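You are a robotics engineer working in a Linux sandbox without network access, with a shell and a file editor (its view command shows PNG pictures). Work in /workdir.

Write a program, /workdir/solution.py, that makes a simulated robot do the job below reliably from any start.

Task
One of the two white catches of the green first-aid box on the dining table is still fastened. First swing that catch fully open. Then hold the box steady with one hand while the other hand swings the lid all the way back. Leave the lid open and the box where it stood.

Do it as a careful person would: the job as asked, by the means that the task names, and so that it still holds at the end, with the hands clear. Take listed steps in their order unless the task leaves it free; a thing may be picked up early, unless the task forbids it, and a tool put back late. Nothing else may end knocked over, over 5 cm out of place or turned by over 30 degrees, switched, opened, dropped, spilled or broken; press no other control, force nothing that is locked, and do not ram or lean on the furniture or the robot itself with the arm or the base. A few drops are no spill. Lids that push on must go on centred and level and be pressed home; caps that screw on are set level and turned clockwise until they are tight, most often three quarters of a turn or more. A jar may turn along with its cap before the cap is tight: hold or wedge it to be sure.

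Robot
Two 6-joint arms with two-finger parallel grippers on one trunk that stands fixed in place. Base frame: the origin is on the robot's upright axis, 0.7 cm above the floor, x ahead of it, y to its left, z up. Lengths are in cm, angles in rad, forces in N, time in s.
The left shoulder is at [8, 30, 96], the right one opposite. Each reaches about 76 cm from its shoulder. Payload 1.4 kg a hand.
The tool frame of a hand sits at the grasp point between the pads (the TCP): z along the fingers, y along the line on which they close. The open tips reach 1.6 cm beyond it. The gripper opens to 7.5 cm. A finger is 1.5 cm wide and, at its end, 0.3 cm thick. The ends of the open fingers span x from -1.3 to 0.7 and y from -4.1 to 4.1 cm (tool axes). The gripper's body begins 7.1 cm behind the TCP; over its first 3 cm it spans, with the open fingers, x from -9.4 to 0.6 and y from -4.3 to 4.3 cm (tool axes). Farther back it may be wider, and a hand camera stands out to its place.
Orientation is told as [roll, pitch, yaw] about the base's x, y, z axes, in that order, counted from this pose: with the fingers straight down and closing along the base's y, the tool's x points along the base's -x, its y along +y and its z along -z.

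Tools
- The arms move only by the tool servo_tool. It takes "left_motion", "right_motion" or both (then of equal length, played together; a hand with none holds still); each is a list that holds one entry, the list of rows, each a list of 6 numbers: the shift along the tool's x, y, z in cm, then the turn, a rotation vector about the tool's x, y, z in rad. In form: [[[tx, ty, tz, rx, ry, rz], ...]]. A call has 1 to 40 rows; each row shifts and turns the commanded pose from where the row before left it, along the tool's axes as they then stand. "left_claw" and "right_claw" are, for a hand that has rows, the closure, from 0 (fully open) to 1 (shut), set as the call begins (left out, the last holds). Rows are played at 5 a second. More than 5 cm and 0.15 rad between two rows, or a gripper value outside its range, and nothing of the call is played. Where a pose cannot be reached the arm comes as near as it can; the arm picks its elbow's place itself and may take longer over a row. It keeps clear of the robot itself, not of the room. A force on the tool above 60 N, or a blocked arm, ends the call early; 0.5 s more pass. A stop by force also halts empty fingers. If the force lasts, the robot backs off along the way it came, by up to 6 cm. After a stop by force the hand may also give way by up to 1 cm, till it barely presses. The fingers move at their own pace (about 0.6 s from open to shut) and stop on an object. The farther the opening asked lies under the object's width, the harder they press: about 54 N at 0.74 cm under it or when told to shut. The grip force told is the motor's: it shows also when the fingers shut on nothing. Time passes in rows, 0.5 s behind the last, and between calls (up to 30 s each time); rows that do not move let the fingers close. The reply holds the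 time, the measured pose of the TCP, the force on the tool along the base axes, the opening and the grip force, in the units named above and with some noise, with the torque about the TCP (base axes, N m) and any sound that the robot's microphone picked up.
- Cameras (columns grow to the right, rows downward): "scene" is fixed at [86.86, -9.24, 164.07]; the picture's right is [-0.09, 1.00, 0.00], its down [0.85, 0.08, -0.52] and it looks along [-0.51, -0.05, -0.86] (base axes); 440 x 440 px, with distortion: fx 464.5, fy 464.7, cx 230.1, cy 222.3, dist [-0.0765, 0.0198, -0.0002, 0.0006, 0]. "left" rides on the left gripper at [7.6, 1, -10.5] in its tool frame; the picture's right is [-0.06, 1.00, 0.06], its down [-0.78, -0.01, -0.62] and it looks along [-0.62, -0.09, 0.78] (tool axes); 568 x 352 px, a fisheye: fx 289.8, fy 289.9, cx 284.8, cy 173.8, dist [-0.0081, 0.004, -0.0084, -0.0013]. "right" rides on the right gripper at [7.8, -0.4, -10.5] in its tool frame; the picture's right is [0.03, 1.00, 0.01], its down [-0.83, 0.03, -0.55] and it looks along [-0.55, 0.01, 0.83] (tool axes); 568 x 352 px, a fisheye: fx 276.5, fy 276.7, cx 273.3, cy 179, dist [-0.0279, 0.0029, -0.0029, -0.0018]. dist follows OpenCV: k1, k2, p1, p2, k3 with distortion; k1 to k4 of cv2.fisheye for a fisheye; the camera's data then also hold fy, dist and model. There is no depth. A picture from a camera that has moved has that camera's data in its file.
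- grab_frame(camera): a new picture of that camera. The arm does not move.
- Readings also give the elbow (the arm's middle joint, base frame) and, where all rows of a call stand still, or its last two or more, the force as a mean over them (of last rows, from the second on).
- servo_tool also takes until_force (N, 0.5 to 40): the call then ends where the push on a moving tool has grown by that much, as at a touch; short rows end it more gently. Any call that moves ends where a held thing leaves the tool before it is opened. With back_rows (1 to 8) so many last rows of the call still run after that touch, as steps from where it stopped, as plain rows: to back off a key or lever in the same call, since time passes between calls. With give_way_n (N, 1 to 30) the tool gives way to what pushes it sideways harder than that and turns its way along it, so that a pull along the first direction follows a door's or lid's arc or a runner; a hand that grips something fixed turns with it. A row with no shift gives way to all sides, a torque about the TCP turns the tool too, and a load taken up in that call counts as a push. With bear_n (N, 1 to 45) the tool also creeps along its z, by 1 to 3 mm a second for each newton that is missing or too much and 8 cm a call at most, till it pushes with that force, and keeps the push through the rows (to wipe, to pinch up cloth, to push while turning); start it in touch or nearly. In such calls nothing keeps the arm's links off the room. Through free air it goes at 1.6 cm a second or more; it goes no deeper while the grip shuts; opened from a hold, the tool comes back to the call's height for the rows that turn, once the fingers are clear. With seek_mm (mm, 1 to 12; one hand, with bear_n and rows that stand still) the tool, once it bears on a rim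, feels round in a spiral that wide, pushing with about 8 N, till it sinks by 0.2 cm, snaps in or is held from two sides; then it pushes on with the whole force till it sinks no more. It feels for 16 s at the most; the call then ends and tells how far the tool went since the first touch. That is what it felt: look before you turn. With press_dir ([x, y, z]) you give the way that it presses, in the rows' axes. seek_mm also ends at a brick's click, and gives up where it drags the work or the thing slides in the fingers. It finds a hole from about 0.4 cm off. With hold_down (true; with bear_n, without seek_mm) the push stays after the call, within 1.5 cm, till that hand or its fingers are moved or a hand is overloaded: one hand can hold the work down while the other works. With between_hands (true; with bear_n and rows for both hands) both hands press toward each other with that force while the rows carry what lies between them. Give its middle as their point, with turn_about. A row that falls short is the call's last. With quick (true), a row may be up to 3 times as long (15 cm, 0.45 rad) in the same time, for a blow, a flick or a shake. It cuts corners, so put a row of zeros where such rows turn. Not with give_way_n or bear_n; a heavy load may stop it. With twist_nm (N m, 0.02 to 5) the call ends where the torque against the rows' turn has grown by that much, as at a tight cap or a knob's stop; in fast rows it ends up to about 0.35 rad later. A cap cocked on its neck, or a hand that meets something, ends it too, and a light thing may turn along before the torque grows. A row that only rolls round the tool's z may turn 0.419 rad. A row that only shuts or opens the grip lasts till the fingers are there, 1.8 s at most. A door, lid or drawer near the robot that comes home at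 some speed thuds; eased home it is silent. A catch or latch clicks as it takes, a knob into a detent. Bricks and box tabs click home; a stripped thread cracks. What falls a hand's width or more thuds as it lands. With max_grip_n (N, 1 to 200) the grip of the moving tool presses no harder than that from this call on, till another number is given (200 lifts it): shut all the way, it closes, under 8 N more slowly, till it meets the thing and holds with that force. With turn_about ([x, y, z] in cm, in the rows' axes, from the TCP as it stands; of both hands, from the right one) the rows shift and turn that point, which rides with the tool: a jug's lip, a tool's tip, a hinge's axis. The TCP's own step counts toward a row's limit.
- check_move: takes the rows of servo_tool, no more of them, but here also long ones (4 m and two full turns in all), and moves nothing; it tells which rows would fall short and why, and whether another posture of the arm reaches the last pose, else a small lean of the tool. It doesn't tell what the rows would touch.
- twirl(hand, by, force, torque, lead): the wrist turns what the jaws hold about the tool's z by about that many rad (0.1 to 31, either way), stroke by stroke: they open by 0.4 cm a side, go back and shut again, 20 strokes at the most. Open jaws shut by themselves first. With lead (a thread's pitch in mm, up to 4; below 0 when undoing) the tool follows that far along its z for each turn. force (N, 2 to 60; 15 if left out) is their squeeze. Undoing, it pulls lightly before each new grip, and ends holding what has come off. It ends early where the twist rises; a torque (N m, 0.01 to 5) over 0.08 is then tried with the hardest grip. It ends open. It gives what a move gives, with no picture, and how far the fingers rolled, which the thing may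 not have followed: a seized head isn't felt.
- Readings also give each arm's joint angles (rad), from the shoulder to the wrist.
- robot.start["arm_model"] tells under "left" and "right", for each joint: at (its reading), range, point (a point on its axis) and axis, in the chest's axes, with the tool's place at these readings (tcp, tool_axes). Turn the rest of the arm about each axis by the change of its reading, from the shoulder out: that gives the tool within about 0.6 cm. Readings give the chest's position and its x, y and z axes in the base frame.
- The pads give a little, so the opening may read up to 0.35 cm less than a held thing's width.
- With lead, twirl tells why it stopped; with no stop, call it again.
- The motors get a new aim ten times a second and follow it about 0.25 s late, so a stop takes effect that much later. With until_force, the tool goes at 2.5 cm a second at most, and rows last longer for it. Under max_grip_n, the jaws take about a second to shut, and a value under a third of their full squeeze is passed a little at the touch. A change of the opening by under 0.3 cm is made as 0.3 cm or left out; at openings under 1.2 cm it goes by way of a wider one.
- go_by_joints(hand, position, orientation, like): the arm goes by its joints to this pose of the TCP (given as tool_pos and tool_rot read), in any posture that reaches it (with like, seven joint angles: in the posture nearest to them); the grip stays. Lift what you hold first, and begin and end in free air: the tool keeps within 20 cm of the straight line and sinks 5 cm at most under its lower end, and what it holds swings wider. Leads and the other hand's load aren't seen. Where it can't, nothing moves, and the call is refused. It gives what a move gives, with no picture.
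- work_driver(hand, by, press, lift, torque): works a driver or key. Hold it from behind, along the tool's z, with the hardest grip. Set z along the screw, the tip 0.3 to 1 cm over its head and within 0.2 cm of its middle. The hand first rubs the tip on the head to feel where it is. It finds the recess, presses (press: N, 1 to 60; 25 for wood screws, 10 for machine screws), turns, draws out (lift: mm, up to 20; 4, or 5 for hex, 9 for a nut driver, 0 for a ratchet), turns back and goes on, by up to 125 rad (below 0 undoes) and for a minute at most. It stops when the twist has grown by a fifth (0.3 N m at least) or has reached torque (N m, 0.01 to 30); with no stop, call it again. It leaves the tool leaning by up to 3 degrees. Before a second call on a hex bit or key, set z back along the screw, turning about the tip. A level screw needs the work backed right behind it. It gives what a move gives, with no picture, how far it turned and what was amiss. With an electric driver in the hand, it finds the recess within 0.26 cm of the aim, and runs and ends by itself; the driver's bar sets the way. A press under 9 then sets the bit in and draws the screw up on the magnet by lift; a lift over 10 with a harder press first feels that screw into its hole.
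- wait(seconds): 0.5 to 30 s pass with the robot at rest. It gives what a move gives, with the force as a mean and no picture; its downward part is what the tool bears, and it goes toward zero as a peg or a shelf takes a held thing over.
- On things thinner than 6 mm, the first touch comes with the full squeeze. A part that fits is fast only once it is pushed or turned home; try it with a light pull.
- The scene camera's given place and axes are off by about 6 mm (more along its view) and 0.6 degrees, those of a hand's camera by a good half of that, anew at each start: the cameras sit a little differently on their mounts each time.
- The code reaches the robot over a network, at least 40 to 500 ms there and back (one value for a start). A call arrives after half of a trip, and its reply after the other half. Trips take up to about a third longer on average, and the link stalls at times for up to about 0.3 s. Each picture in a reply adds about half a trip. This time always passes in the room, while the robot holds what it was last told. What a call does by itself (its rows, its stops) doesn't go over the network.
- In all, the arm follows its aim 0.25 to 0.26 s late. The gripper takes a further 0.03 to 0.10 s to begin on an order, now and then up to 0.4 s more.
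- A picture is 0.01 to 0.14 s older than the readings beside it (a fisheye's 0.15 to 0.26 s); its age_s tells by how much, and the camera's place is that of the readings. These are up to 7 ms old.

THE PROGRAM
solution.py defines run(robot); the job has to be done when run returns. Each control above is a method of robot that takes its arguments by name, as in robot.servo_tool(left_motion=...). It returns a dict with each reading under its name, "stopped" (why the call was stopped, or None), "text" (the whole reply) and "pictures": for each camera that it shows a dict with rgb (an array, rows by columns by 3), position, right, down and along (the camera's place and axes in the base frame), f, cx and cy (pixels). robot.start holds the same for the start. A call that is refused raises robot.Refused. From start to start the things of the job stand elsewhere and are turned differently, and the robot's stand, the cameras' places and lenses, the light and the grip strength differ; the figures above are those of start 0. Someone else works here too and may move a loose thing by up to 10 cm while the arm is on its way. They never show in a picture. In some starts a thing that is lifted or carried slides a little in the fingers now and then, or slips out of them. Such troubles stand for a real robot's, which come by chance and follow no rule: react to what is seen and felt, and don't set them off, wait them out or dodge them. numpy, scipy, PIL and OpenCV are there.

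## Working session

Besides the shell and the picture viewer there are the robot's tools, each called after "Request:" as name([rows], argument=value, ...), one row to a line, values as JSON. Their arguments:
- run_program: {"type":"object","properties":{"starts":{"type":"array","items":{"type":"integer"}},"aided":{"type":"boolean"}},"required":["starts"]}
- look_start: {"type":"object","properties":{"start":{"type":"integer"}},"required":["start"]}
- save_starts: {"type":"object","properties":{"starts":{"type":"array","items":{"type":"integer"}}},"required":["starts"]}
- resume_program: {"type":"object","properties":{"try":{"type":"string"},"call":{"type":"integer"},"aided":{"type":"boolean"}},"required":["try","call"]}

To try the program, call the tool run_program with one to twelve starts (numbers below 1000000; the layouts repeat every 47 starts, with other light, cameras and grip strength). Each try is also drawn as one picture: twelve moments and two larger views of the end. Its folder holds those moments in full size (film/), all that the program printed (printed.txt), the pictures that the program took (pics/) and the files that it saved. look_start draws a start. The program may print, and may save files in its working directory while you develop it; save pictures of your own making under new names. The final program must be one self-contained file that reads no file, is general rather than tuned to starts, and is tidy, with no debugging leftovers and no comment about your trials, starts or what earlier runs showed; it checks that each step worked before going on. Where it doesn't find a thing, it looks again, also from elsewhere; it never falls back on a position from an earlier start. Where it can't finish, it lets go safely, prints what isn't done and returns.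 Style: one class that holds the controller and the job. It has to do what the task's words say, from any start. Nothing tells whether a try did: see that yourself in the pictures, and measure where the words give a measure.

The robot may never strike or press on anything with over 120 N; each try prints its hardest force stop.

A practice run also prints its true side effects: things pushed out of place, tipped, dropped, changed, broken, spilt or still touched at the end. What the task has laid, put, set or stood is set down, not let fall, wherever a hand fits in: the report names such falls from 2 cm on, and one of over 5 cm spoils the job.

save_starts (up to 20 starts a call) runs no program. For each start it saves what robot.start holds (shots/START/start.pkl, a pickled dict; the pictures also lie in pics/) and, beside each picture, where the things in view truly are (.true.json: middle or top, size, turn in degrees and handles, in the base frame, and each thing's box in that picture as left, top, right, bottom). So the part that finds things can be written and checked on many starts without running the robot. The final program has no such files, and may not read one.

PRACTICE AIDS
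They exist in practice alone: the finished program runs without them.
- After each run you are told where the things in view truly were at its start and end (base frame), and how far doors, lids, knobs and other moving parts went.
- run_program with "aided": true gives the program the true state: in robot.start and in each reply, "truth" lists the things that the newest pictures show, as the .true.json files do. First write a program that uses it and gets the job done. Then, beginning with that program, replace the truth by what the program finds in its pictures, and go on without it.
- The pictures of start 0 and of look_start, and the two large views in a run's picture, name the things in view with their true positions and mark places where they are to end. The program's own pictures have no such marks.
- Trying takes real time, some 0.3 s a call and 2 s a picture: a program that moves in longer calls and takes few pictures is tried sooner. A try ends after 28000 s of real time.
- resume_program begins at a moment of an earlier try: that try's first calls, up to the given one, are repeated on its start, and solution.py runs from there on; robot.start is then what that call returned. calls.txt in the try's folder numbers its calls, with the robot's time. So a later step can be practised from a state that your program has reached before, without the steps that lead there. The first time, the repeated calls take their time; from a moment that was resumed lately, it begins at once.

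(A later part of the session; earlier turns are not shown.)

```bash
cd /workdir && cat src/d_job.py && cat dev/hooks.py && cat dev/common.py
```

```text
# ---------------------------------------------------------------- the job

def motion_rows(start, path, step):
    """servo_tool rows that lead from a pose through the poses of a path."""
    rows = []
    for goal in path:
        spin, shift = rotvec(start[:3, :3].T @ goal[:3, :3]), goal[:3, 3] - start[:3, 3]
        share = np.linspace(0, 1, 2 + int(max(norm(shift) / step, norm(spin) / 0.14)))
        poses = pose(start[:3, :3] @ turn(spin, share), start[:3, 3] + share[:, None] * shift)
        steps = inv(poses[:-1]) @ poses[1:]
        rows += np.c_[steps[:, :3, 3], rotvec(steps[:, :3, :3])].tolist()
        start = goal
    return rows


def require(condition, trouble):
    if not condition:
        raise RuntimeError(trouble)


class FirstAidOpener:
    """Drives the two soft arms by their cameras, and does the job with them."""

    def __init__(self, robot):
        self.robot = robot
        self.reading = robot.start
        self.home = {hand: self.measured(hand) for hand in HANDS}
        self.aim = dict(self.home)
        self.mount = {}
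        for hand in HANDS:
            picture = robot.start["pictures"][hand]
            self.mount[hand] = camera_mount(picture, inv(self.home[hand]) @ camera_pose(picture))
        # Where a hand truly is, against its readings: a shift (base frame) and a turn (tool frame).
        self.error = {hand: (np.zeros(3), np.eye(3)) for hand in HANDS}
        self.box = None
        self.state = np.zeros(3)

    # ---- readings

    def measured(self, hand):
        R = Rotation.from_euler("xyz", self.reading[f"{hand}_tool_rot"]).as_matrix() @ np.diag([-1.0, 1, -1])
        return pose(R, self.reading[f"{hand}_tool_pos"])

    def opening(self, hand):
        return self.reading[f"{hand}_grip_width"]

    def balls(self, hand):
        T = self.measured(hand)
        return arm_balls(hand, T, inverse_kinematics(hand, T)[0])

    def where(self, hand):
        """The hand's true pose in the box frame."""
        shift, twist = self.error[hand]
        return inv(self.box) @ shifted(self.measured(hand) @ pose(twist), shift)

    def as_read(self, hand, G):
        """What the readings tell when the hand truly is at G of the box frame."""
        shift, twist = self.error[hand]
        return shifted(self.box @ G, -shift) @ pose(twist.T)

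    # ---- motion

    def play(self, paths, step=1.0, rest=1, **options):
        """Lead the aims of one or both hands along their paths (base frame)."""
        rows = {hand: motion_rows(self.aim[hand], path, step) for hand, path in paths.items()}
        count = max(map(len, rows.values())) + rest
        rows = {hand: own + [[0.0] * 6] * (count - len(own)) for hand, own in rows.items()}
        for first in range(0, count, 40):
            chunk = {hand: own[first:first + 40] for hand, own in rows.items()}
            self.reading = self.robot.servo_tool(**{f"{hand}_motion": [own] for hand, own in chunk.items()}, **options)
            if self.reading["stopped"]:
                self.aim = {hand: self.measured(hand) for hand in HANDS}
                raise RuntimeError(f"the arm was stopped ({self.reading['stopped']})")
            for hand, own in chunk.items():
                for row in own:
                    self.aim[hand] = self.aim[hand] @ pose(turn(row[3:]), row[:3])

    def grip(self, hand, opening, force=200, rest=5):
        self.play({hand: []}, rest=rest, max_grip_n=force, **{f"{hand}_claw": 1 - opening / FULL_OPENING})

    def travel(self, hand, goal, opening):
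        other, = set(HANDS) - {hand}
        path = plan_travel(hand, self.box, self.aim[hand], goal, self.balls(other))
        self.play({hand: path}, step=3, rest=3, max_grip_n=200, **{f"{hand}_claw": 1 - opening / FULL_OPENING})

    def aims_for(self, hand, path):
        """Aims for a path (box frame) that keep the lead which each joint now needs against friction and sag."""
        now, aim = inverse_kinematics(hand, np.array([self.measured(hand), self.aim[hand]]))[0]
        goals = inverse_kinematics(hand, self.as_read(hand, np.array(path)))[0]
        lead = np.clip(aim - now, -MOST_LEAD, MOST_LEAD)
        back = np.maximum(0, (now - goals) * np.sign(lead))
        aims = goals + lead - np.clip(lead, -back, back)
        return forward_kinematics(hand, np.clip(aims, JOINT_LOW + 0.01, JOINT_HIGH - 0.01))[0]

    def move(self, hand, *path, step=1.0):
        self.play({hand: self.aims_for(hand, path)}, step)

    def miss(self, hand, G):
        return apply(self.where(hand), TIP) - apply(G, TIP)

    def settle(self, hand, G, tolerance=0.12, tries=4):
        for _ in range(tries):
            self.move(hand, G)
            if norm(self.miss(hand, G)) < tolerance:
                break

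    def approach(self, hand, G, tolerance):
        """Bring the fingertips to a pose, and check by the hand's camera that they got there."""
        for _ in range(3):
            self.settle(hand, G, tolerance * 0.6)
            self.locate(hand)
            if norm(self.miss(hand, G)) < tolerance:
                return
        require(norm(self.miss(hand, G)) < 2.5 * tolerance, f"the {hand} hand does not get to its place")

    def press(self, hand, force):
        """Aim beyond where the hand is, so that the joints' springs make the fingertips exert a force."""
        q = inverse_kinematics(hand, self.measured(hand))[0]
        goal = q + joint_torques(hand, q, self.box[:3, :3] @ force) / JOINT_STIFFNESS
        steps = np.linspace(inverse_kinematics(hand, self.aim[hand])[0], goal, 5)[1:]
        self.play({hand: forward_kinematics(hand, steps)[0]}, step=1.5)

    # ---- looking

    def view(self, camera, picture=None):
        picture = picture or self.robot.grab_frame(camera=camera)["pictures"][camera]
        own_hand = (self.mount[camera], self.opening(camera)) if camera in HANDS else None
        arms = []
        for hand in set(HANDS) - {camera}:
            fingers = finger_sections(self.opening(hand), np.array([1, -0.5, -2.5])).mean(2).reshape(-1, 3)
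            arms += [(self.balls(hand), ARM_RADII), (apply(self.measured(hand), fingers), [0.3, 0.8, 1.5] * 2)]
        return dict(picture, maps=colour_maps(picture), hidden=hidden_pixels(picture, own_hand, arms),
                    slack=2.5 if own_hand else 1.2)

    def locate(self, hand, free=()):
        """Find the hand against the box by its camera; gives the view and the camera's pose in the box frame."""
        view, guess = self.view(hand), self.where(hand) @ self.mount[hand]
        best = (-1,)
        for reach, nudge in [(20, 0 * X_AXIS), (45, 0 * X_AXIS), *[(30, n) for n in 1.5 * np.r_[np.eye(3), -np.eye(3)]]]:
            C, state = fit(view, shifted(guess, nudge), self.state, free, reach)
            best = max(best, (match(view, C, state), C, state), key=lambda found: found[0])
            if best[0] > 0.75:
                break
        quality, C, state = best
        true, read = self.box @ C @ inv(self.mount[hand]), self.measured(hand)
        shift, twist = true[:3, 3] - read[:3, 3], read[:3, :3].T @ true[:3, :3]
        require(quality > 0.5 and norm(shift) < 5 and norm(rotvec(twist)) < 13 * DEG,
                f"the {hand} camera does not see the box where it should be")
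        self.error[hand], self.state = (shift, twist), state
        return view, C

    def find_box(self, picture=None):
        quality, box, state = find_shut_box(self.view("scene", picture))
        require(quality > 0.7, "the first-aid box is not to be seen")
        self.box, self.state = box, state
        self.error = {hand: (np.zeros(3), twist) for hand, (_, twist) in self.error.items()}

    def read_catch(self, hand, catch):
        """Measure a catch's angle by a hand's camera."""
        self.state[catch] = CATCH_OPEN
        view, C = self.locate(hand)
        angles, evidence = scan_angle(view, C, self.state, catch)
        self.state[catch] = angles[evidence.argmax()]
        return self.state[catch]

    # ---- the catch

    def pry_catch(self, catch, force):
        """Pin the box down with one fingertip on its lid, and let the other finger push the catch off it."""
        plan = plan_pry(self.box, catch)
        require(plan, "the catch is out of reach")
        hand, G = plan
        self.travel(hand, self.as_read(hand, hover(G)), FULL_OPENING)
        self.locate(hand)
        self.grip(hand, 0, rest=3)
        self.approach(hand, shifted(G, [0, 0.7, 1.2]), 0.4)
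        self.approach(hand, shifted(G, [0, 0.25, 0.35]), 0.2)
        self.settle(hand, shifted(G, [0, 0.03, 0.05]), tries=2)
        for share in (0.15, 0.55, 1):
            self.press(hand, -share * force * Z_AXIS)
        self.grip(hand, 2.2, rest=3)
        for share in (0.4, 0):
            self.press(hand, -share * force * Z_AXIS)
        self.move(hand, shifted(self.where(hand), 1.5 * Z_AXIS), hover(G))
        self.grip(hand, FULL_OPENING, rest=3)
        angle = self.read_catch(hand, catch)
        self.travel(hand, self.home[hand], FULL_OPENING)
        require(angle > 80 * DEG, "the catch is not open")

    # ---- the lid

    def take_tab(self, hand, grip):
        G = tab_pose(grip, 0)
        self.travel(hand, self.as_read(hand, hover(G)), grip.width + 2)
        self.locate(hand)
        self.approach(hand, shifted(backed(G, 1.8), [0, -0.3, 0.2]), 0.4)
        self.approach(hand, G, 0.2)
        self.grip(hand, 0, TAB_SQUEEZE)
        self.check_tab(hand, grip)

    def check_tab(self, hand, grip):
        require(-0.45 < self.opening(hand) - grip.width < 1.2, "the lid's tab is not between the fingers")

    def brace_box(self, hand, hold):
        self.travel(hand, self.as_read(hand, hover(hold.brace)), FULL_OPENING)
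        self.locate(hand)
        self.grip(hand, 0, rest=3)
        self.approach(hand, shifted(hold.brace, 0.8 * hold.normal), 0.4)
        self.settle(hand, shifted(hold.brace, -0.15 * hold.normal), tries=2)
        self.locate(hand)

    def pinch_wall(self, hand, hold):
        self.move(hand, shifted(backed(hold.pinch, 2), 0.3 * hold.normal))
        self.grip(hand, RIM_OPENING, rest=2)
        self.locate(hand, [LID])
        self.approach(hand, hold.pinch, 0.25)
        self.grip(hand, 0, WALL_SQUEEZE)
        require(self.opening(hand) > 0.3, "the box's wall is not between the fingers")

    def carry_lid(self, hand, grip, start, end, **others):
        angles = np.linspace(start, end, 2 + int(abs(end - start) / (2.5 * DEG)))[1:]
        self.play({hand: self.aims_for(hand, [tab_pose(grip, angle) for angle in angles])}, step=2)
        self.state[LID] = min(end, LID_OPEN)
        self.check_tab(hand, grip)

    def open_lid(self):
        plan = plan_lid(self.box)
        require(plan, "the lid is out of reach")
        swinger, grip, holder, hold = plan
        self.take_tab(swinger, grip)
        self.brace_box(holder, hold)
        self.carry_lid(swinger, grip, 0, hold.crack + 3 * DEG)
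        if hold.crack < LID_OPEN:
            self.pinch_wall(holder, hold)
            for start, end in itertools.pairwise(np.linspace(hold.crack + 3 * DEG, LID_OPEN, 5)):
                self.carry_lid(swinger, grip, start, end)
        self.view("scene"), self.view(swinger), self.view(holder)
        self.grip(swinger, grip.width + 2.5)
        self.move(swinger, backed(self.where(swinger), 6))
        self.grip(holder, RIM_OPENING)
        self.move(holder, backed(self.where(holder), 6))

    def do_job(self):
        self.find_box(self.reading["pictures"]["scene"])
        for catch in range(LID):
            if self.state[catch] < 80 * DEG:
                self.pry_catch(catch, PRY_PRESS)
        self.open_lid()


def run(robot):
    FirstAidOpener(robot).do_job()


# ======== dev hooks
import pickle,traceback
np.set_printoptions(precision=2,suppress=True,linewidth=220)
_LOG=[];_OUT=open('log.txt','w')
def _p(*a): print(*a,file=_OUT,flush=True)
class _Proxy:
    def __init__(s,r):
        s.r=r;s.start=r.start;s.Refused=r.Refused;s.T={};s.n=0;s.B0=None;s.note(r.start);s.job=None;s.maxd=0
    def note(s,r):
        for t in r.get('truth') or []: s.T[t['name']]=t
        if s.B0 is None and 'first-aid box lid' in s.T: s.B0=s.B();s.y0=s.T['first-aid box']['yaw']
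    def B(s):
        b=s.T['first-aid box'];a=-unit(s.T['first-aid box lid']['axis']);return pose(turn(Z_AXIS,np.arctan2(a[1],a[0])),b['centre'][:2]+[b['foot_top_z'][0]])
    def st(s):
        if s.B0 is None: return ''
        b=s.T['first-aid box'];d=apply(inv(s.B0),b['centre'])-[0,0,3.5];s.maxd=max(s.maxd,norm(d))
        return 'ang %s box %s %d %d'%([s.T.get('first-aid box '+k,{}).get('now') for k in('left catch','right catch','lid')],d.round(1),(b['yaw']-s.y0+90)%180-90,b['tilt'])
    def servo_tool(s,**k):
        r=s.r.servo_tool(**k);s.n+=1;s.note(r);return r
    def grab_frame(s,**k):
        r=s.r.grab_frame(**k);s.n+=1;s.note(r);return r
    def __getattr__(s,k):
        s.n+=1;return getattr(s.r,k)
class _Dev(FirstAidOpener):
    def play(s,paths,*a,**k):
        try: return super().play(paths,*a,**k)
        finally:
            r=s.reading;ex=[l for l in r.get('text','').split('\n') if not l.startswith(('left_','right_','chest','clock'))]
            for h in paths:
                dq=inverse_kinematics(h,s.aim[h])[0]-inverse_kinematics(h,s.measured(h))[0]
                _p('  %3d %5.1f'%(s.robot.n,r['clock']),h[0],apply(s.where(h),TIP) if s.box is not None else '','dq',(1e3*dq).astype(int),'F',np.round(r[h+'_wrist_force']).astype(int),'w',r['left_grip_width'],r['right_grip_width'],s.robot.st(),*ex)
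            if ex: print('  ',s.robot.n,*ex)
    def view(s,c,p=None):
        v=super().view(c,p);_LOG.append(dict(cam=c,view={k:x for k,x in v.items() if k!='maps'},T=dict(s.robot.T),read={k:x for k,x in s.reading.items() if k!='pictures'},box=s.box,state0=s.state.copy(),n=s.robot.n))
        if c in HANDS and s.box is not None: _LOG[-1].update(guess=s.where(c)@s.mount[c],mount=s.mount[c])
        return v
    def locate(s,h,*a,**k):
        t0=apply(s.where(h),TIP);v,C=super().locate(h,*a,**k);_LOG[-1].update(C=C,state=s.state.copy())
        _p('      LOC',len(_LOG)-1,h[0],'%.2f'%match(v,C,s.state),len(agreement(v,C,s.state)[0]),'tip',apply(s.where(h),TIP),'jump',apply(s.where(h),TIP)-t0,'err',s.error[h][0].round(1),(rotvec(s.error[h][1])/DEG).round(1),(s.state/DEG).round(1))
        return v,C
def _wrap(n):
    f=getattr(FirstAidOpener,n)
    def g(s,*a,**k):
        _p(n,*[x for x in a if isinstance(x,(str,int,float))])
        try: r=f(s,*a,**k)
        except Exception as e: _p('!!',n,e);raise
        if n not in('carry_lid',): print(n,s.robot.n,s.robot.st(),'w',s.reading['left_grip_width'],s.reading['right_grip_width'])
        return r
    setattr(_Dev,n,g)
for _n in 'pry_catch take_tab brace_box pinch_wall carry_lid open_lid find_box lower_catch let_go put_back seat_lid'.split():
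    if hasattr(FirstAidOpener,_n): _wrap(_n)
_pp,_pl=plan_pry,plan_lid
def plan_pry(*a,**k):
    r=_pp(*a,**k)
    if r: _p('PLAN pry',r[0],'z',r[1][:3,2],'y',r[1][:3,1],'x',r[1][:3,0])
    return r
def plan_lid(*a,**k):
    r=_pl(*a,**k)
    if r: _p('PLAN lid',r[0],'w',r[1].width,'z',r[1].R[:,2],'x',r[1].R[:,0],'spin',r[1].spin/DEG,'tip',apply(tab_pose(r[1],0),TIP),'hold',apply(r[3].pinch,TIP),'z',r[3].pinch[:3,2],'crack %.0f'%(r[3].crack/DEG))
    return r
def run(robot):
    r=_Proxy(robot)
    try: _Dev(r).do_job()
    except Exception as e: _p(traceback.format_exc());print('EXC',repr(e))
    print('END',r.st(),'maxd %.1f'%r.maxd)
    pickle.dump(_LOG,open('log.pkl','wb'))
import json,pickle,glob,sys,time,os
for _f in sorted(glob.glob('/workdir/src/[a-d]_*.py')): exec(compile(open(_f).read(),_f,'exec'))
np.set_printoptions(precision=2,suppress=True,linewidth=220)
def trueB(T):
    b=T['first-aid box'];a=-unit(T['first-aid box lid']['axis'])
    if 'first-aid box right catch' in T and 'first-aid box left catch' in T: a=unit(np.array(T['first-aid box right catch']['pivot'])-T['first-aid box left catch']['pivot'])+a
    return pose(turn(Z_AXIS,np.arctan2(a[1],a[0])),b['centre'][:2]+[b['foot_top_z'][0]])
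def shotB(n):
    L=[]
    for f in glob.glob(f'/workdir/shots/{n}/pics/*.true.json'): L+=json.load(open(f))['things']
    return trueB({t['name']:t for t in L})
```

Request:
run_program(starts=[0,39], aided=true)

```text
start 0: the program ran to its end; ended at 113 s after 70 calls; force stops 0; side effects: none; picture: runs/016_start0/film.png
truly, at the start (base frame, cm): first-aid box left catch middle [39.4, -18.5, 81.8], turned to 0.0 degrees (shut 0.0, open 90.0); first-aid box middle [50.0, -12.9, 77.8], turned -21.0 degrees; first-aid box lid middle [50.0, -13.0, 82.0], turned to -0.0 degrees (shut 0.0, open 100.0); first-aid box right catch middle [53.4, -26.7, 79.0], turned to 90.0 degrees (shut 0.0, open 90.0); saline bottle middle [42.8, -14.5, 77.6], turned -21.0 degrees; saline bottle middle [39.7, -13.3, 77.6], turned -21.0 degrees; bandage roll middle [47.4, -7.3, 77.2]; bandage roll middle [43.1, -5.6, 77.2]; plaster pack middle [56.7, -12.2, 75.9], turned -18.0 degrees; right charger bay spring contact middle [43.3, 61.0, 83.5], slid to -0.0 (shut 0.0, open 0.3); battery charger middle [42.8, 64.6, 82.8], turned -48.0 degrees; draughts piece middle [78.4, -29.6, 75.9], turned 125.0 degrees; draughts piece middle [79.0, -24.4, 75.9], turned 125.0 degrees; apple middle [76.7, 9.7, 78.9], turned 137.0 degrees
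truly, at the end (base frame, cm): first-aid box left catch middle [38.8, -20.2, 79.0], turned to 90.0 degrees (shut 0.0, open 90.0); first-aid box middle [50.4, -12.2, 77.8], turned -21.0 degrees; first-aid box lid middle [54.2, -2.3, 90.1], turned to 98.9 degrees (shut 0.0, open 100.0); saline bottle flap middle [40.1, -12.7, 80.7], turned to -0.0 degrees (shut 0.0, open 130.0); saline bottle middle [40.1, -12.6, 77.6], turned -21.0 degrees; saline bottle flap middle [43.1, -13.9, 80.7], turned to -0.0 degrees (shut 0.0, open 130.0); saline bottle middle [43.2, -13.8, 77.6], turned -21.0 degrees; bandage roll middle [43.5, -4.9, 77.2]; saline bottle flap middle [46.2, -15.1, 80.7], turned to -0.0 degrees (shut 0.0, open 130.0); saline bottle middle [46.3, -14.9, 77.6], turned -21.0 degrees; bandage roll middle [47.8, -6.5, 77.2]; gauze pack middle [54.5, -18.4, 75.3], turned -23.0 degrees; plaster pack middle [57.1, -11.6, 75.9], turned -18.0 degrees; first-aid box right catch middle [53.7, -26.0, 79.0], turned to 90.0 degrees (shut 0.0, open 90.0); apple middle [76.7, 9.7, 78.9], turned 137.0 degrees; fruit bowl middle [80.8, 11.0, 77.9], turned 77.0 degrees
truly, parts that move: first-aid box left catch turns from 0 (shut) to 90 (open) degrees: 0 at the start, 0 to 90 on the way, 90 at the end; first-aid box lid turns from 0 (shut) to 100 (open) degrees: -0 at the start, -0 to 99.3 on the way, 98.9 at the end; first-aid box right catch turns from 0 (shut) to 90 (open) degrees: 90 at the start, 90 to 90 on the way, 90 at the end; right charger bay spring contact slides from 0 (shut) to 3 (open) mm: -0 at the start, -0 to -0 on the way, -0 at the end; saline bottle flap turns from 0 (shut) to 130 (open) degrees: -0 at the start, -0 to -0 on the way, -0 at the end; saline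 bottle flap turns from 0 (shut) to 130 (open) degrees: -0 at the start, -0 to -0 on the way, -0 at the end; saline bottle flap turns from 0 (shut) to 130 (open) degrees: -0 at the start, -0 to -0 on the way, -0 at the end; saline bottle flap turns from 0 (shut) to 130 (open) degrees: -0 at the start, -0 to -0 on the way, -0 at the end
allow a turn about the tool's z of: [3.316, -0.873]
   30 right joints allow a turn about the tool's z of: [3.142, -0.873]
   31 right joints allow a turn about the tool's z of: [3.142, -0.873]
   32 right joints allow a turn about the tool's z of: [3.316, -0.873]
   33 right joints allow a turn about the tool's z of: [3.316, -0.873]
   35 right joints allow a turn about the tool's z of: [3.142, -0.873]
   36 right joints allow a turn about the tool's z of: [3.142, -0.873]
   38 right joints allow a turn about the tool's z of: [3.142, -0.873]
take_tab 38 ang [90.0, 90.0, 0.0] box [0.1 0.7 0. ] 0 0 w 7.5 3.98
   39 left joints allow a turn about the tool's z of: [1.047, -3.142]
   41 left joints allow a turn about the tool's z of: [1.047, -3.142]
   42 left joints allow a turn about the tool's z of: [1.047, -3.142]
   43 left joints allow a turn about the tool's z of: [1.047, -3.142]
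   45 left joints allow a turn about the tool's z of: [1.047, -3.142]
   46 left joints allow a turn about the tool's z of: [1.047, -3.142]
   47 left joints allow a turn about the tool's z of: [1.047, -3.142]
   49 left joints allow a turn about the tool's z of: [1.047, -3.142]
   50 left joints allow a turn about the tool's z of: [0.873, -3.142]
brace_box 51 ang [90.0, 90.0, 0.0] box [0.2 0.6 0. ] 0 0 w 0.0 3.98
   52 right joints allow a turn about the tool's z of: [3.142, -1.047]
   53 left joints allow a turn about the tool's z of: [1.047, -3.142]
   54 left joints allow a turn about the tool's z of: [1.047, -3.142]
   56 left joints allow a turn about the tool's z of: [0.873, -3.142]
   57 left joints allow a turn about the tool's z of: [0.873, -3.142]
   59 left joints allow a turn about the tool's z of: [0.873, -3.142]
pinch_wall 59 ang [90.0, 90.0, 13.9] box [0.2 0.4 0. ] -1 0 w 1.67 3.98
   60 right joints allow a turn about the tool's z of: [3.142, -1.047]
   61 right joints allow a turn about the tool's z of: [2.967, -1.222]
   62 right joints allow a turn about the tool's z of: [2.793, -1.396]
   63 right joints allow a turn about the tool's z of: [2.618, -1.571]
   67 right joints allow a turn about the tool's z of: [2.618, -1.571]
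   68 right joints allow a turn about the tool's z of: [2.618, -1.396]
   69 left joints allow a turn about the tool's z of: [0.873, -3.142]
   70 left joints allow a turn about the tool's z of: [1.047, -3.142]
open_lid 70 ang [90.0, 90.0, 98.9] box [0.1 0.8 0. ] 0 0 w 2.63 6.48
END ang [90.0, 90.0, 98.9] box [0.1 0.8 0. ] 0 0 maxd 1.0

start 39: the program ran to its end; ended at 39 s after 19 calls; force stops 0; side effects: none; picture: runs/016_start39/film.png
truly, at the start (base frame, cm): first-aid box left catch middle [39.8, -5.5, 82.2], turned to 0.0 degrees (shut 0.0, open 90.0); first-aid box middle [43.9, 5.8, 78.2], turned 22.0 degrees; first-aid box lid middle [43.9, 5.7, 82.4], turned to -0.0 degrees (shut 0.0, open 100.0); plaster pack middle [48.3, 10.8, 76.4], turned 25.0 degrees; bandage roll middle [38.1, 8.2, 77.6]; bandage roll middle [33.9, 6.5, 77.6]; apple middle [65.8, 23.0, 79.3], turned 147.0 degrees; apple middle [70.0, 29.4, 79.3], turned 87.0 degrees; fruit bowl middle [69.7, 25.1, 78.3], turned 87.0 degrees; first-aid box right catch middle [55.7, -2.0, 79.4], turned to 90.0 degrees (shut 0.0, open 90.0); lemon middle [73.4, 22.7, 78.9], turned -153.0 degrees; draughts piece middle [79.7, -17.7, 76.4], turned 133.0 degrees
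truly, at the end (base frame, cm): first-aid box left catch middle [40.7, -7.7, 80.7], turned to 62.4 degrees (shut 0.0, open 90.0); first-aid box middle [43.9, 5.8, 78.2], turned 22.0 degrees; first-aid box lid middle [43.9, 5.7, 82.4], turned to -0.0 degrees (shut 0.0, open 100.0); apple middle [65.8, 23.0, 79.3], turned 147.0 degrees; apple middle [70.0, 29.4, 79.3], turned 87.0 degrees; fruit bowl middle [69.7, 25.1, 78.3], turned 87.0 degrees; first-aid box right catch middle [55.7, -2.0, 79.4], turned to 90.0 degrees (shut 0.0, open 90.0); lemon middle [73.4, 22.7, 78.9], turned -153.0 degrees; draughts piece middle [79.7, -17.7, 76.4], turned 133.0 degrees
truly, parts that move: first-aid box left catch turns from 0 (shut) to 90 (open) degrees: 0 at the start, 0 to 62.4 on the way, 62.4 at the end; first-aid box lid turns from 0 (shut) to 100 (open) degrees: -0 at the start, -0 to -0 on the way, -0 at the end; first-aid box right catch turns from 0 (shut) to 90 (open) degrees: 90 at the start, 90 to 90 on the way, 90 at the end
find_box 0 ang [0.0, 90.0, -0.0] box [-0.  0.  0.] 0 0 w 7.5 7.5
   1 left joints allow a turn about the tool's z of: [3.316, -0.873]
   3 left joints allow a turn about the tool's z of: [3.316, -0.873]
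   4 left joints allow a turn about the tool's z of: [3.316, -0.873]
   6 left joints allow a turn about the tool's z of: [3.316, -0.873]
   8 left joints allow a turn about the tool's z of: [3.316, -0.873]
   9 left joints allow a turn about the tool's z of: [3.316, -0.873]
   10 left joints allow a turn about the tool's z of: [3.316, -0.873]
   11 left joints allow a turn about the tool's z of: [3.316, -0.873]
   12 left joints allow a turn about the tool's z of: [3.316, -0.873]
   13 left joints allow a turn about the tool's z of: [3.316, -0.873]
   14 left joints allow a turn about the tool's z of: [3.316, -0.873]
   15 left joints allow a turn about the tool's z of: [3.316, -0.873]
   16 left joints allow a turn about the tool's z of: [3.316, -0.873]
   17 left joints allow a turn about the tool's z of: [3.316, -0.873]
   19 left joints allow a turn about the tool's z of: [2.094, -2.094]
EXC RuntimeError('the catch is not open')
END ang [62.4, 90.0, -0.0] box [-0.  0.  0.] 0 0 maxd 0.0
```

```bash
cd /workdir && sed -i "s/if not l.startswith(('left_','right_','chest','clock'))\]/if not l.startswith(('left_','right_','chest','clock')) and 'joints allow' not in l]/" dev/hooks.py && sed -E 's/ (left|right) joints allow.*//' runs/016_start0/log.txt; sed -E 's/ (left|right) joints allow.*//' runs/016_start39/log.txt
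```

```text
find_box
pry_catch 0 38.0
PLAN pry right z [ 0.17 -0.17 -0.97] y [ 0.    0.98 -0.17] x [-0.98 -0.03 -0.17]
    1   4.7 r [-8.13 -7.26 15.19] dq [  9  15 -12   5   8  11] F [-1 -2  0] w 7.5 7.5 ang [0.0, 90.0, -0.0] box [0. 0. 0.] 0 0
      LOC 1 r 0.96 263 tip [-7.35 -7.05 15.53] jump [0.78 0.22 0.33] err [ 0.8 -0.1  0.3] [-0.7 -1.1 -1.8] [ 0. 90.  0.]
    3   6.9 r [-7.4  -7.1  15.53] dq [  7  18 -16   6   5  11] F [-1 -2  1] w 7.5 0.0 ang [0.0, 90.0, -0.0] box [0. 0. 0.] 0 0
    4   9.2 r [-7.5  -6.79  9.48] dq [2 8 5 1 5 8] F [0 0 1] w 7.5 0.0 ang [0.0, 90.0, -0.0] box [0. 0. 0.] 0 0
    5  10.4 r [-7.61 -7.04  9.37] dq [ -2 -10   4   1   2   2] F [2 1 1] w 7.5 0.0 ang [0.0, 90.0, -0.0] box [0. 0. 0.] 0 0
    6  11.5 r [-7.59 -7.1   9.43] dq [ -1 -19   2   0   2   1] F [ 1  1 -3] w 7.5 0.0 ang [0.0, 90.0, -0.0] box [0. 0. 0.] 0 0
    7  12.7 r [-7.45 -7.01  9.74] dq [  0 -18   1   0   4   1] F [ 2  1 -1] w 7.5 0.0 ang [0.0, 90.0, -0.0] box [0. 0. 0.] 0 0
      LOC 2 r 0.92 146 tip [-7.59 -6.89  9.73] jump [-0.14  0.12 -0.  ] err [0.7 0.1 0.3] [-0.4 -1.1 -2.1] [ 0. 90.  0.]
    9  14.4 r [-7.36 -7.26  9.21] dq [ -2 -19  16 -13   1  -3] F [ 3  3 -1] w 7.5 0.0 ang [0.0, 90.0, -0.0] box [0. 0. 0.] 0 0
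   10  15.6 r [-7.49 -7.46  8.86] dq [ -3 -18  12 -10  -1  -4] F [4 1 0] w 7.5 0.0 ang [0.0, 90.0, -0.0] box [0. 0. 0.] 0 0
      LOC 3 r 0.91 123 tip [-7.52 -7.43  8.9 ] jump [-0.03  0.03  0.04] err [0.7 0.1 0.4] [-0.2 -1.  -2. ] [ 0. 90.  0.]
   12  17.2 r [-7.57 -7.64  8.64] dq [ -6 -16  11 -13  -4  -8] F [4 3 0] w 7.5 0.0 ang [0.0, 90.0, -0.0] box [0. 0. 0.] 0 0
   13  18.9 r [-7.65 -7.6   8.55] dq [  0  24  10 -15  -4   4] F [2 1 6] w 7.5 0.0 ang [0.0, 90.0, -0.0] box [0. 0. 0.] 0 0
   14  20.7 r [-7.73 -7.56  8.39] dq [ -1  87  48 -65 -24  15] F [-1 -1 20] w 7.5 0.0 ang [0.0, 90.0, -0.0] box [0. 0. 0.] 0 0
   15  22.5 r [-8.05 -7.79  7.78] dq [   1  151   84 -124  -41   30] F [ 1  1 34] w 7.5 0.0 ang [0.0, 90.0, -0.0] box [0. 0. 0.] 0 0
   16  24.0 r [-8.12 -8.66  8.02] dq [   6  153   86 -150  -62   35] F [ 0 -1 35] w 7.5 2.11 ang [90.0, 90.0, -0.0] box [0. 0. 0.] 0 0
   17  25.9 r [-7.8  -8.5   8.66] dq [  1  79  40 -69 -25  17] F [ 1 -1 19] w 7.5 2.16 ang [90.0, 90.0, -0.0] box [0. 0. 0.] 0 0
   18  27.7 r [-7.7  -8.61  8.85] dq [ 1  3  1 -3 -3  3] F [1 2 1] w 7.5 2.18 ang [90.0, 90.0, -0.0] box [0. 0. 0.] 0 0
   19  30.0 r [-8.21 -7.14 14.27] dq [  2 -15  -4   4  -6   6] F [ 0  0 -1] w 7.5 2.2 ang [90.0, 90.0, -0.0] box [0. 0. 0.] 0 0
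   20  31.8 r [-8.28 -7.1  14.47] dq [  0 -13   0  -3  -6   0] F [-1  0 -2] w 7.5 7.45 ang [90.0, 90.0, -0.0] box [0. 0. 0.] 0 0
      LOC 4 r 0.94 245 tip [-8.05 -7.29 14.44] jump [ 0.23 -0.18 -0.03] err [ 0.8 -0.1  0.3] [-0.3 -1.1 -1.9] [90. 90.  0.]
   22  36.1 r [ -3.96 -19.45  12.42] dq [ -7  -9   0  -3  -7 -10] F [4 0 0] w 7.5 7.45 ang [90.0, 90.0, -0.0] box [0. 0. 0.] 0 0
open_lid
PLAN lid right w 4.0 z [ 0.    0.59 -0.81] x [-0.   -0.81 -0.59] spin [120.   0.   0.] tip [ 0.   -9.15  6.99] hold [-12.    -6.     5.85] z [ 0.7  -0.17 -0.7 ] crack 14
take_tab right
   23  41.6 r [ -0.1  -11.55  12.6 ] dq [ -2   0  -4   3  -7 -10] F [2 0 0] w 7.5 5.95 ang [90.0, 90.0, -0.0] box [0. 0. 0.] 0 0
      LOC 5 r 0.92 291 tip [ -0.01 -11.58  12.72] jump [ 0.09 -0.04  0.12] err [ 0.9 -0.2  0.5] [ 0.5 -0.3 -2.9] [90. 90.  0.]
   25  44.1 r [  0.19 -10.53   9.21] dq [ 2 16 -1  0 -5  3] F [-1 -1  2] w 7.5 5.95 ang [90.0, 90.0, -0.0] box [0. 0. 0.] 0 0
   26  45.2 r [ -0.07 -10.64   8.33] dq [ 4 11 -6  5 -5  2] F [ 2 -1  0] w 7.5 5.95 ang [90.0, 90.0, -0.0] box [0. 0. 0.] 0 0
   27  46.4 r [ -0.13 -10.62   8.37] dq [ 6  0 -8  4 -2  4] F [-3  0 -1] w 7.5 5.95 ang [90.0, 90.0, -0.0] box [0. 0. 0.] 0 0
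   28  47.6 r [ -0.16 -10.45   8.4 ] dq [ 4 -6 -8  1  2  2] F [-1 -1 -1] w 7.5 5.95 ang [90.0, 90.0, -0.0] box [0. 0. 0.] 0 0
      LOC 6 r 0.91 271 tip [ -0.1  -10.59   8.4 ] jump [ 0.06 -0.14  0.01] err [ 0.9 -0.3  0.5] [ 0.7 -0.3 -2.8] [90. 90.  0.]
   30  49.6 r [ 0.27 -9.05  7.99] dq [ 8 23 -1 -5  9  0] F [-3 -1  4] w 7.5 5.95 ang [90.0, 90.0, -0.0] box [0.1 0.1 0. ] 0 0
   31  51.0 r [ 0.31 -8.87  7.94] dq [ 9 42  5 -7 19 -6] F [-4 -2  7] w 7.5 5.96 ang [90.0, 90.0, -0.0] box [0.1 0.4 0. ] 0 0
   32  52.1 r [ 0.34 -8.62  7.87] dq [  9  50  18 -10  40 -11] F [-2 -2 10] w 7.5 5.96 ang [90.0, 90.0, -0.0] box [0.1 0.6 0. ] 0 0
   33  53.3 r [-0.71 -9.6   5.11] dq [ -1   4   4   1   7 -12] F [ 1 -1  0] w 7.5 5.95 ang [90.0, 90.0, -0.0] box [0.1 0.6 0. ] 0 0
      LOC 7 r 0.88 231 tip [ -0.74 -10.11   5.09] jump [-0.03 -0.51 -0.01] err [ 0.7 -0.8  0.5] [ 0.9 -0.4 -2.8] [90. 90.  0.]
   35  55.4 r [-0.35 -9.52  6.15] dq [  0 -12 -10   5 -10   5] F [ 0  0 -3] w 7.5 5.95 ang [90.0, 90.0, -0.0] box [0.1 0.6 0. ] 0 0
   36  56.5 r [-0.   -9.15  6.88] dq [ -1 -19  -3  -1 -11   5] F [ 1  0 -2] w 7.5 5.95 ang [90.0, 90.0, -0.0] box [0.1 0.6 0. ] 0 0
      LOC 8 r 0.91 261 tip [-0.06 -9.18  6.84] jump [-0.06 -0.03 -0.04] err [ 0.6 -0.8  0.4] [ 0.6 -0.3 -2.9] [90. 90.  0.]
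   38  60.4 r [-0.01 -9.15  7.08] dq [ -1 -14  -1  -5 -11   6] F [ 0 -1  0] w 7.5 3.98 ang [90.0, 90.0, 0.0] box [0.1 0.7 0. ] 0 0
brace_box left
   39  66.2 l [-15.56  -5.38  11.54] dq [ 1 10  1 -5  5 -7] F [0 0 1] w 7.5 3.98 ang [90.0, 90.0, 0.0] box [0.1 0.7 0. ] 0 0
      LOC 9 l 0.87 87 tip [-15.07  -5.7   11.72] jump [ 0.49 -0.33  0.18] err [ 0.3 -0.5  0.2] [-1.6  1.9 -1.2] [90. 90.  0.]
   41  68.6 l [-15.06  -5.67  11.73] dq [ 0 10  0 -3  1 -4] F [0 3 1] w 0.0 3.98 ang [90.0, 90.0, 0.0] box [0.1 0.7 0. ] 0 0
   42  71.0 l [-13.74  -5.83   5.7 ] dq [ -3   9  -8   2 -10  -4] F [-2  2  1] w 0.0 3.98 ang [90.0, 90.0, 0.0] box [0.1 0.7 0. ] 0 0
   43  72.1 l [-13.4   -6.11   5.94] dq [-1  6 -1  1 -7 -3] F [-1  4  1] w 0.0 3.98 ang [90.0, 90.0, 0.0] box [0.1 0.7 0. ] 0 0
      LOC 10 l 0.81 70 tip [-13.52  -6.43   5.83] jump [-0.12 -0.32 -0.1 ] err [ 0.1 -0.8  0.1] [-1.6  2.4 -0.9] [90. 90.  0.]
   45  73.8 l [-13.45  -6.23   5.62] dq [ -2 -13  18 -10  -6  -2] F [ 1 -3  0] w 0.0 3.98 ang [90.0, 90.0, 0.0] box [0.1 0.7 0. ] 0 0
   46  74.9 l [-13.79  -5.87   5.27] dq [ -3 -22  14  -9  -4   0] F [ 1 -4 -2] w 0.0 3.98 ang [90.0, 90.0, 0.0] box [0.1 0.7 0. ] 0 0
   47  76.1 l [-13.64  -6.02   5.88] dq [ -4 -21   9  -8  -3  -2] F [ 1 -3 -2] w 0.0 3.98 ang [90.0, 90.0, 0.0] box [0.1 0.7 0. ] 0 0
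      LOC 11 l 0.85 78 tip [-13.66  -5.96   5.8 ] jump [-0.02  0.06 -0.08] err [ 0.1 -0.7 -0. ] [-1.4  2.4 -0.8] [90. 90.  0.]
   49  77.9 l [-12.77  -5.94   6.27] dq [ -4  14 -10   0  -2  -7] F [-3  5  2] w 0.0 3.98 ang [90.0, 90.0, 0.0] box [0.1 0.7 0. ] 0 0
   50  79.2 l [-12.73  -6.01   5.99] dq [ -5  20 -12  -5   0  -4] F [-3  5  3] w 0.0 3.98 ang [90.0, 90.0, 0.0] box [0.2 0.6 0. ] 0 0
      LOC 12 l 0.86 75 tip [-12.79  -6.07   6.07] jump [-0.06 -0.06  0.09] err [-0.  -0.8  0.1] [-1.5  2.6 -1. ] [90. 90.  0.]
carry_lid right 0 0.2945149517287483
   52  82.0 r [-0.04 -8.7  11.41] dq [ -2 -24 -10   6 -43  -3] F [ 1  0 -4] w 0.0 3.98 ang [90.0, 90.0, 13.9] box [0.2 0.4 0. ] -1 0
pinch_wall left
   53  83.7 l [-13.55  -5.48   6.77] dq [  4 -13   7  -3   2   3] F [ 2 -6 -2] w 0.0 3.98 ang [90.0, 90.0, 13.9] box [0.2 0.4 0. ] -1 0
   54  85.9 l [-13.57  -5.41   6.69] dq [  5 -14   6  -3   2   4] F [0 0 0] w 2.6 3.98 ang [90.0, 90.0, 13.9] box [0.2 0.4 0. ] -1 0
      LOC 13 l 0.89 90 tip [-13.5   -5.09   6.79] jump [0.07 0.32 0.1 ] err [ 0.2 -0.5  0.2] [-1.3  2.6 -1.3] [90.  90.  14.2]
   56  87.9 l [-12.1   -6.16   6.23] dq [-4 10 -8  5 -3  0] F [-1  2  0] w 2.6 3.98 ang [90.0, 90.0, 13.9] box [0.2 0.4 0. ] -1 0
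   57  89.1 l [-12.    -5.91   5.8 ] dq [-3 10 -9  3 -4 -2] F [-1  4  1] w 2.6 3.98 ang [90.0, 90.0, 13.9] box [0.2 0.4 0. ] -1 0
      LOC 14 l 0.88 86 tip [-12.07  -5.99   5.78] jump [-0.07 -0.08 -0.02] err [ 0.1 -0.5  0.1] [-1.3  2.3 -1.3] [90.  90.  14.2]
   59  92.1 l [-12.07  -6.01   5.75] dq [-2  9 -7  1 -2 -4] F [-3  4  1] w 1.67 3.98 ang [90.0, 90.0, 13.9] box [0.2 0.4 0. ] -1 0
carry_lid right 0.2945149517287483 0.6572185267951436
   60  94.9 r [ 0.06 -5.36 17.77] dq [  9 -27 -18   9 -38  -8] F [ 0  0 -5] w 1.67 3.98 ang [90.0, 90.0, 36.5] box [0.2 0.4 0. ] 0 0
carry_lid right 0.6572185267951436 1.019922101861539
   61  97.7 r [ 0.08 -0.22 22.24] dq [ 11  -5 -14  -3 -53   0] F [-6 -1 -6] w 1.66 3.98 ang [90.0, 90.0, 57.8] box [0.2 0.4 0. ] 0 0
carry_lid right 1.019922101861539 1.3826256769279341
   62 100.4 r [ 0.08  5.72 24.57] dq [ 20   7 -22 -17 -42  16] F [-4 -4 -2] w 1.66 3.98 ang [90.0, 90.0, 77.0] box [0.2 0.7 0.1] 0 0
carry_lid right 1.3826256769279341 1.7453292519943295
   63 103.2 r [-0.1  12.97 24.73] dq [ 19   8 -15 -28 -22  25] F [-4 -4 -2] w 1.66 3.98 ang [90.0, 90.0, 99.2] box [0.1 1.  0.1] 1 0
   67 106.3 r [-0.86 13.7  25.01] dq [  6  12 -22 -10  -4  16] F [-5 -2 -2] w 1.63 6.48 ang [90.0, 90.0, 99.3] box [0.1 0.8 0. ] 0 0
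   68 108.7 r [-0.56  8.86 27.81] dq [-1 -7 -7 17 -5  0] F [6 2 2] w 1.63 6.48 ang [90.0, 90.0, 98.9] box [0.1 0.8 0. ] 0 0
   69 110.6 l [-11.97  -5.99   5.82] dq [-3  7 -4  2 -8 -5] F [-1  0  0] w 2.63 6.48 ang [90.0, 90.0, 98.9] box [0.1 0.8 0. ] 0 0
   70 112.9 l [-16.07  -5.07   9.5 ] dq [  0 -15   2  14   3   5] F [ 2 -3 -2] w 2.63 6.48 ang [90.0, 90.0, 98.9] box [0.1 0.8 0. ] 0 0
find_box
pry_catch 0 38.0
PLAN pry left z [ 0.09 -0.22 -0.97] y [ 0.    0.97 -0.22] x [-1.   -0.02 -0.08]
    1   5.4 l [-7.72 -6.51 15.18] dq [ 3 12 -8 -1  0 12] F [-4  3 -2] w 7.5 7.5 ang [0.0, 90.0, -0.0] box [-0.  0.  0.] 0 0
      LOC 1 l 0.89 217 tip [-7.96 -6.03 14.31] jump [-0.24  0.48 -0.87] err [-0.4  0.3 -0.9] [ 0.2 -1.6  1.7] [ 0. 90.  0.]
    3   7.9 l [-7.95 -6.1  14.32] dq [ 3 11 -6 -1  0  7] F [-2  1  0] w 0.0 7.5 ang [0.0, 90.0, -0.0] box [-0.  0.  0.] 0 0
    4   9.9 l [-7.46 -7.1   9.85] dq [-4  9  9 -8 -8  7] F [0 0 2] w 0.0 7.5 ang [0.0, 90.0, -0.0] box [-0.  0.  0.] 0 0
      LOC 2 l 0.93 148 tip [-7.61 -7.18  9.88] jump [-0.15 -0.08  0.03] err [-0.6  0.2 -0.8] [ 0.2 -1.4  1.9] [ 0. 90.  0.]
    6  12.0 l [-7.44 -7.49  8.9 ] dq [-3 11  6 -4 -5  3] F [ 1 -2  2] w 0.0 7.5 ang [0.0, 90.0, -0.0] box [-0.  0.  0.] 0 0
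      LOC 3 l 0.90 114 tip [-7.46 -7.47  8.9 ] jump [-0.02  0.02 -0.  ] err [-0.6  0.2 -0.8] [ 0.4 -1.5  2. ] [ 0. 90.  0.]
    8  13.9 l [-7.56 -7.51  8.54] dq [ 0 12 -1 -5  1  2] F [-4  3  1] w 0.0 7.5 ang [0.0, 90.0, -0.0] box [-0.  0.  0.] 0 0
    9  15.1 l [-7.48 -7.61  8.53] dq [  2   9   1 -11   5   3] F [-4  3  1] w 0.0 7.5 ang [0.0, 90.0, -0.0] box [-0.  0.  0.] 0 0
   10  17.0 l [-7.43 -7.52  8.43] dq [ 0 32 17 21 22 -4] F [0 0 5] w 0.0 7.5 ang [0.0, 90.0, -0.0] box [-0.  0.  0.] 0 0
   11  19.7 l [-7.46 -7.21  8.07] dq [  0 115  66  72  94 -20] F [ 2 -1 20] w 0.0 7.5 ang [0.0, 90.0, -0.0] box [-0.  0.  0.] 0 0
   12  22.4 l [-7.61 -6.77  7.18] dq [  0 203 119 127 174 -32] F [ 2 -2 35] w 0.0 7.5 ang [0.0, 90.0, -0.0] box [-0.  0.  0.] 0 0
   13  24.1 l [-7.54 -7.83  7.43] dq [ -4 201 125 159 185 -38] F [ 0 -1 34] w 2.12 7.5 ang [62.4, 90.0, -0.0] box [-0.  0.  0.] 0 0
   14  26.8 l [-7.48 -8.51  8.46] dq [ -2 103  60  62  80 -20] F [-2  1 18] w 2.16 7.5 ang [62.4, 90.0, -0.0] box [-0.  0.  0.] 0 0
   15  29.4 l [-7.48 -8.64  8.9 ] dq [ 2  3  9 -9  9 -1] F [ 4 -3  0] w 2.2 7.5 ang [62.4, 90.0, -0.0] box [-0.  0.  0.] 0 0
   16  31.9 l [-7.88 -6.69 14.28] dq [ -1 -11  -2   0   6  -1] F [ 0  0 -1] w 2.2 7.5 ang [62.4, 90.0, -0.0] box [-0.  0.  0.] 0 0
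   17  33.7 l [-7.85 -6.67 14.38] dq [  0 -10  -1  -1   6  -3] F [ 0 -1 -1] w 7.5 7.5 ang [62.4, 90.0, -0.0] box [-0.  0.  0.] 0 0
      LOC 4 l 0.79 223 tip [-7.97 -6.75 14.17] jump [-0.12 -0.08 -0.21] err [-0.7  0.1 -1.1] [-0.1 -1.8  2.2] [90. 90.  0.]
   19  39.3 l [ 5.11 23.75 11.48] dq [ -1 -15   7  -4   4  -5] F [5 0 0] w 7.5 7.5 ang [62.4, 90.0, -0.0] box [-0.  0.  0.] 0 0
!! pry_catch the catch is not open
Traceback (most recent call last):
  File "solution.py", line 983, in run
    try: _Dev(r).do_job()
         ~~~~~~~~~~~~~~^^
  File "solution.py", line 913, in do_job
    self.pry_catch(catch, PRY_PRESS)
    ~~~~~~~~~~~~~~^^^^^^^^^^^^^^^^^^
  File "solution.py", line 965, in g
    try: r=f(s,*a,**k)
           ~^^^^^^^^^^
  File "solution.py", line 854, in pry_catch
    require(angle > 80 * DEG, "the catch is not open")
    ~~~~~~~^^^^^^^^^^^^^^^^^^^^^^^^^^^^^^^^^^^^^^^^^^^
  File "solution.py", line 684, in require
    raise RuntimeError(trouble)
RuntimeError: the catch is not open
```

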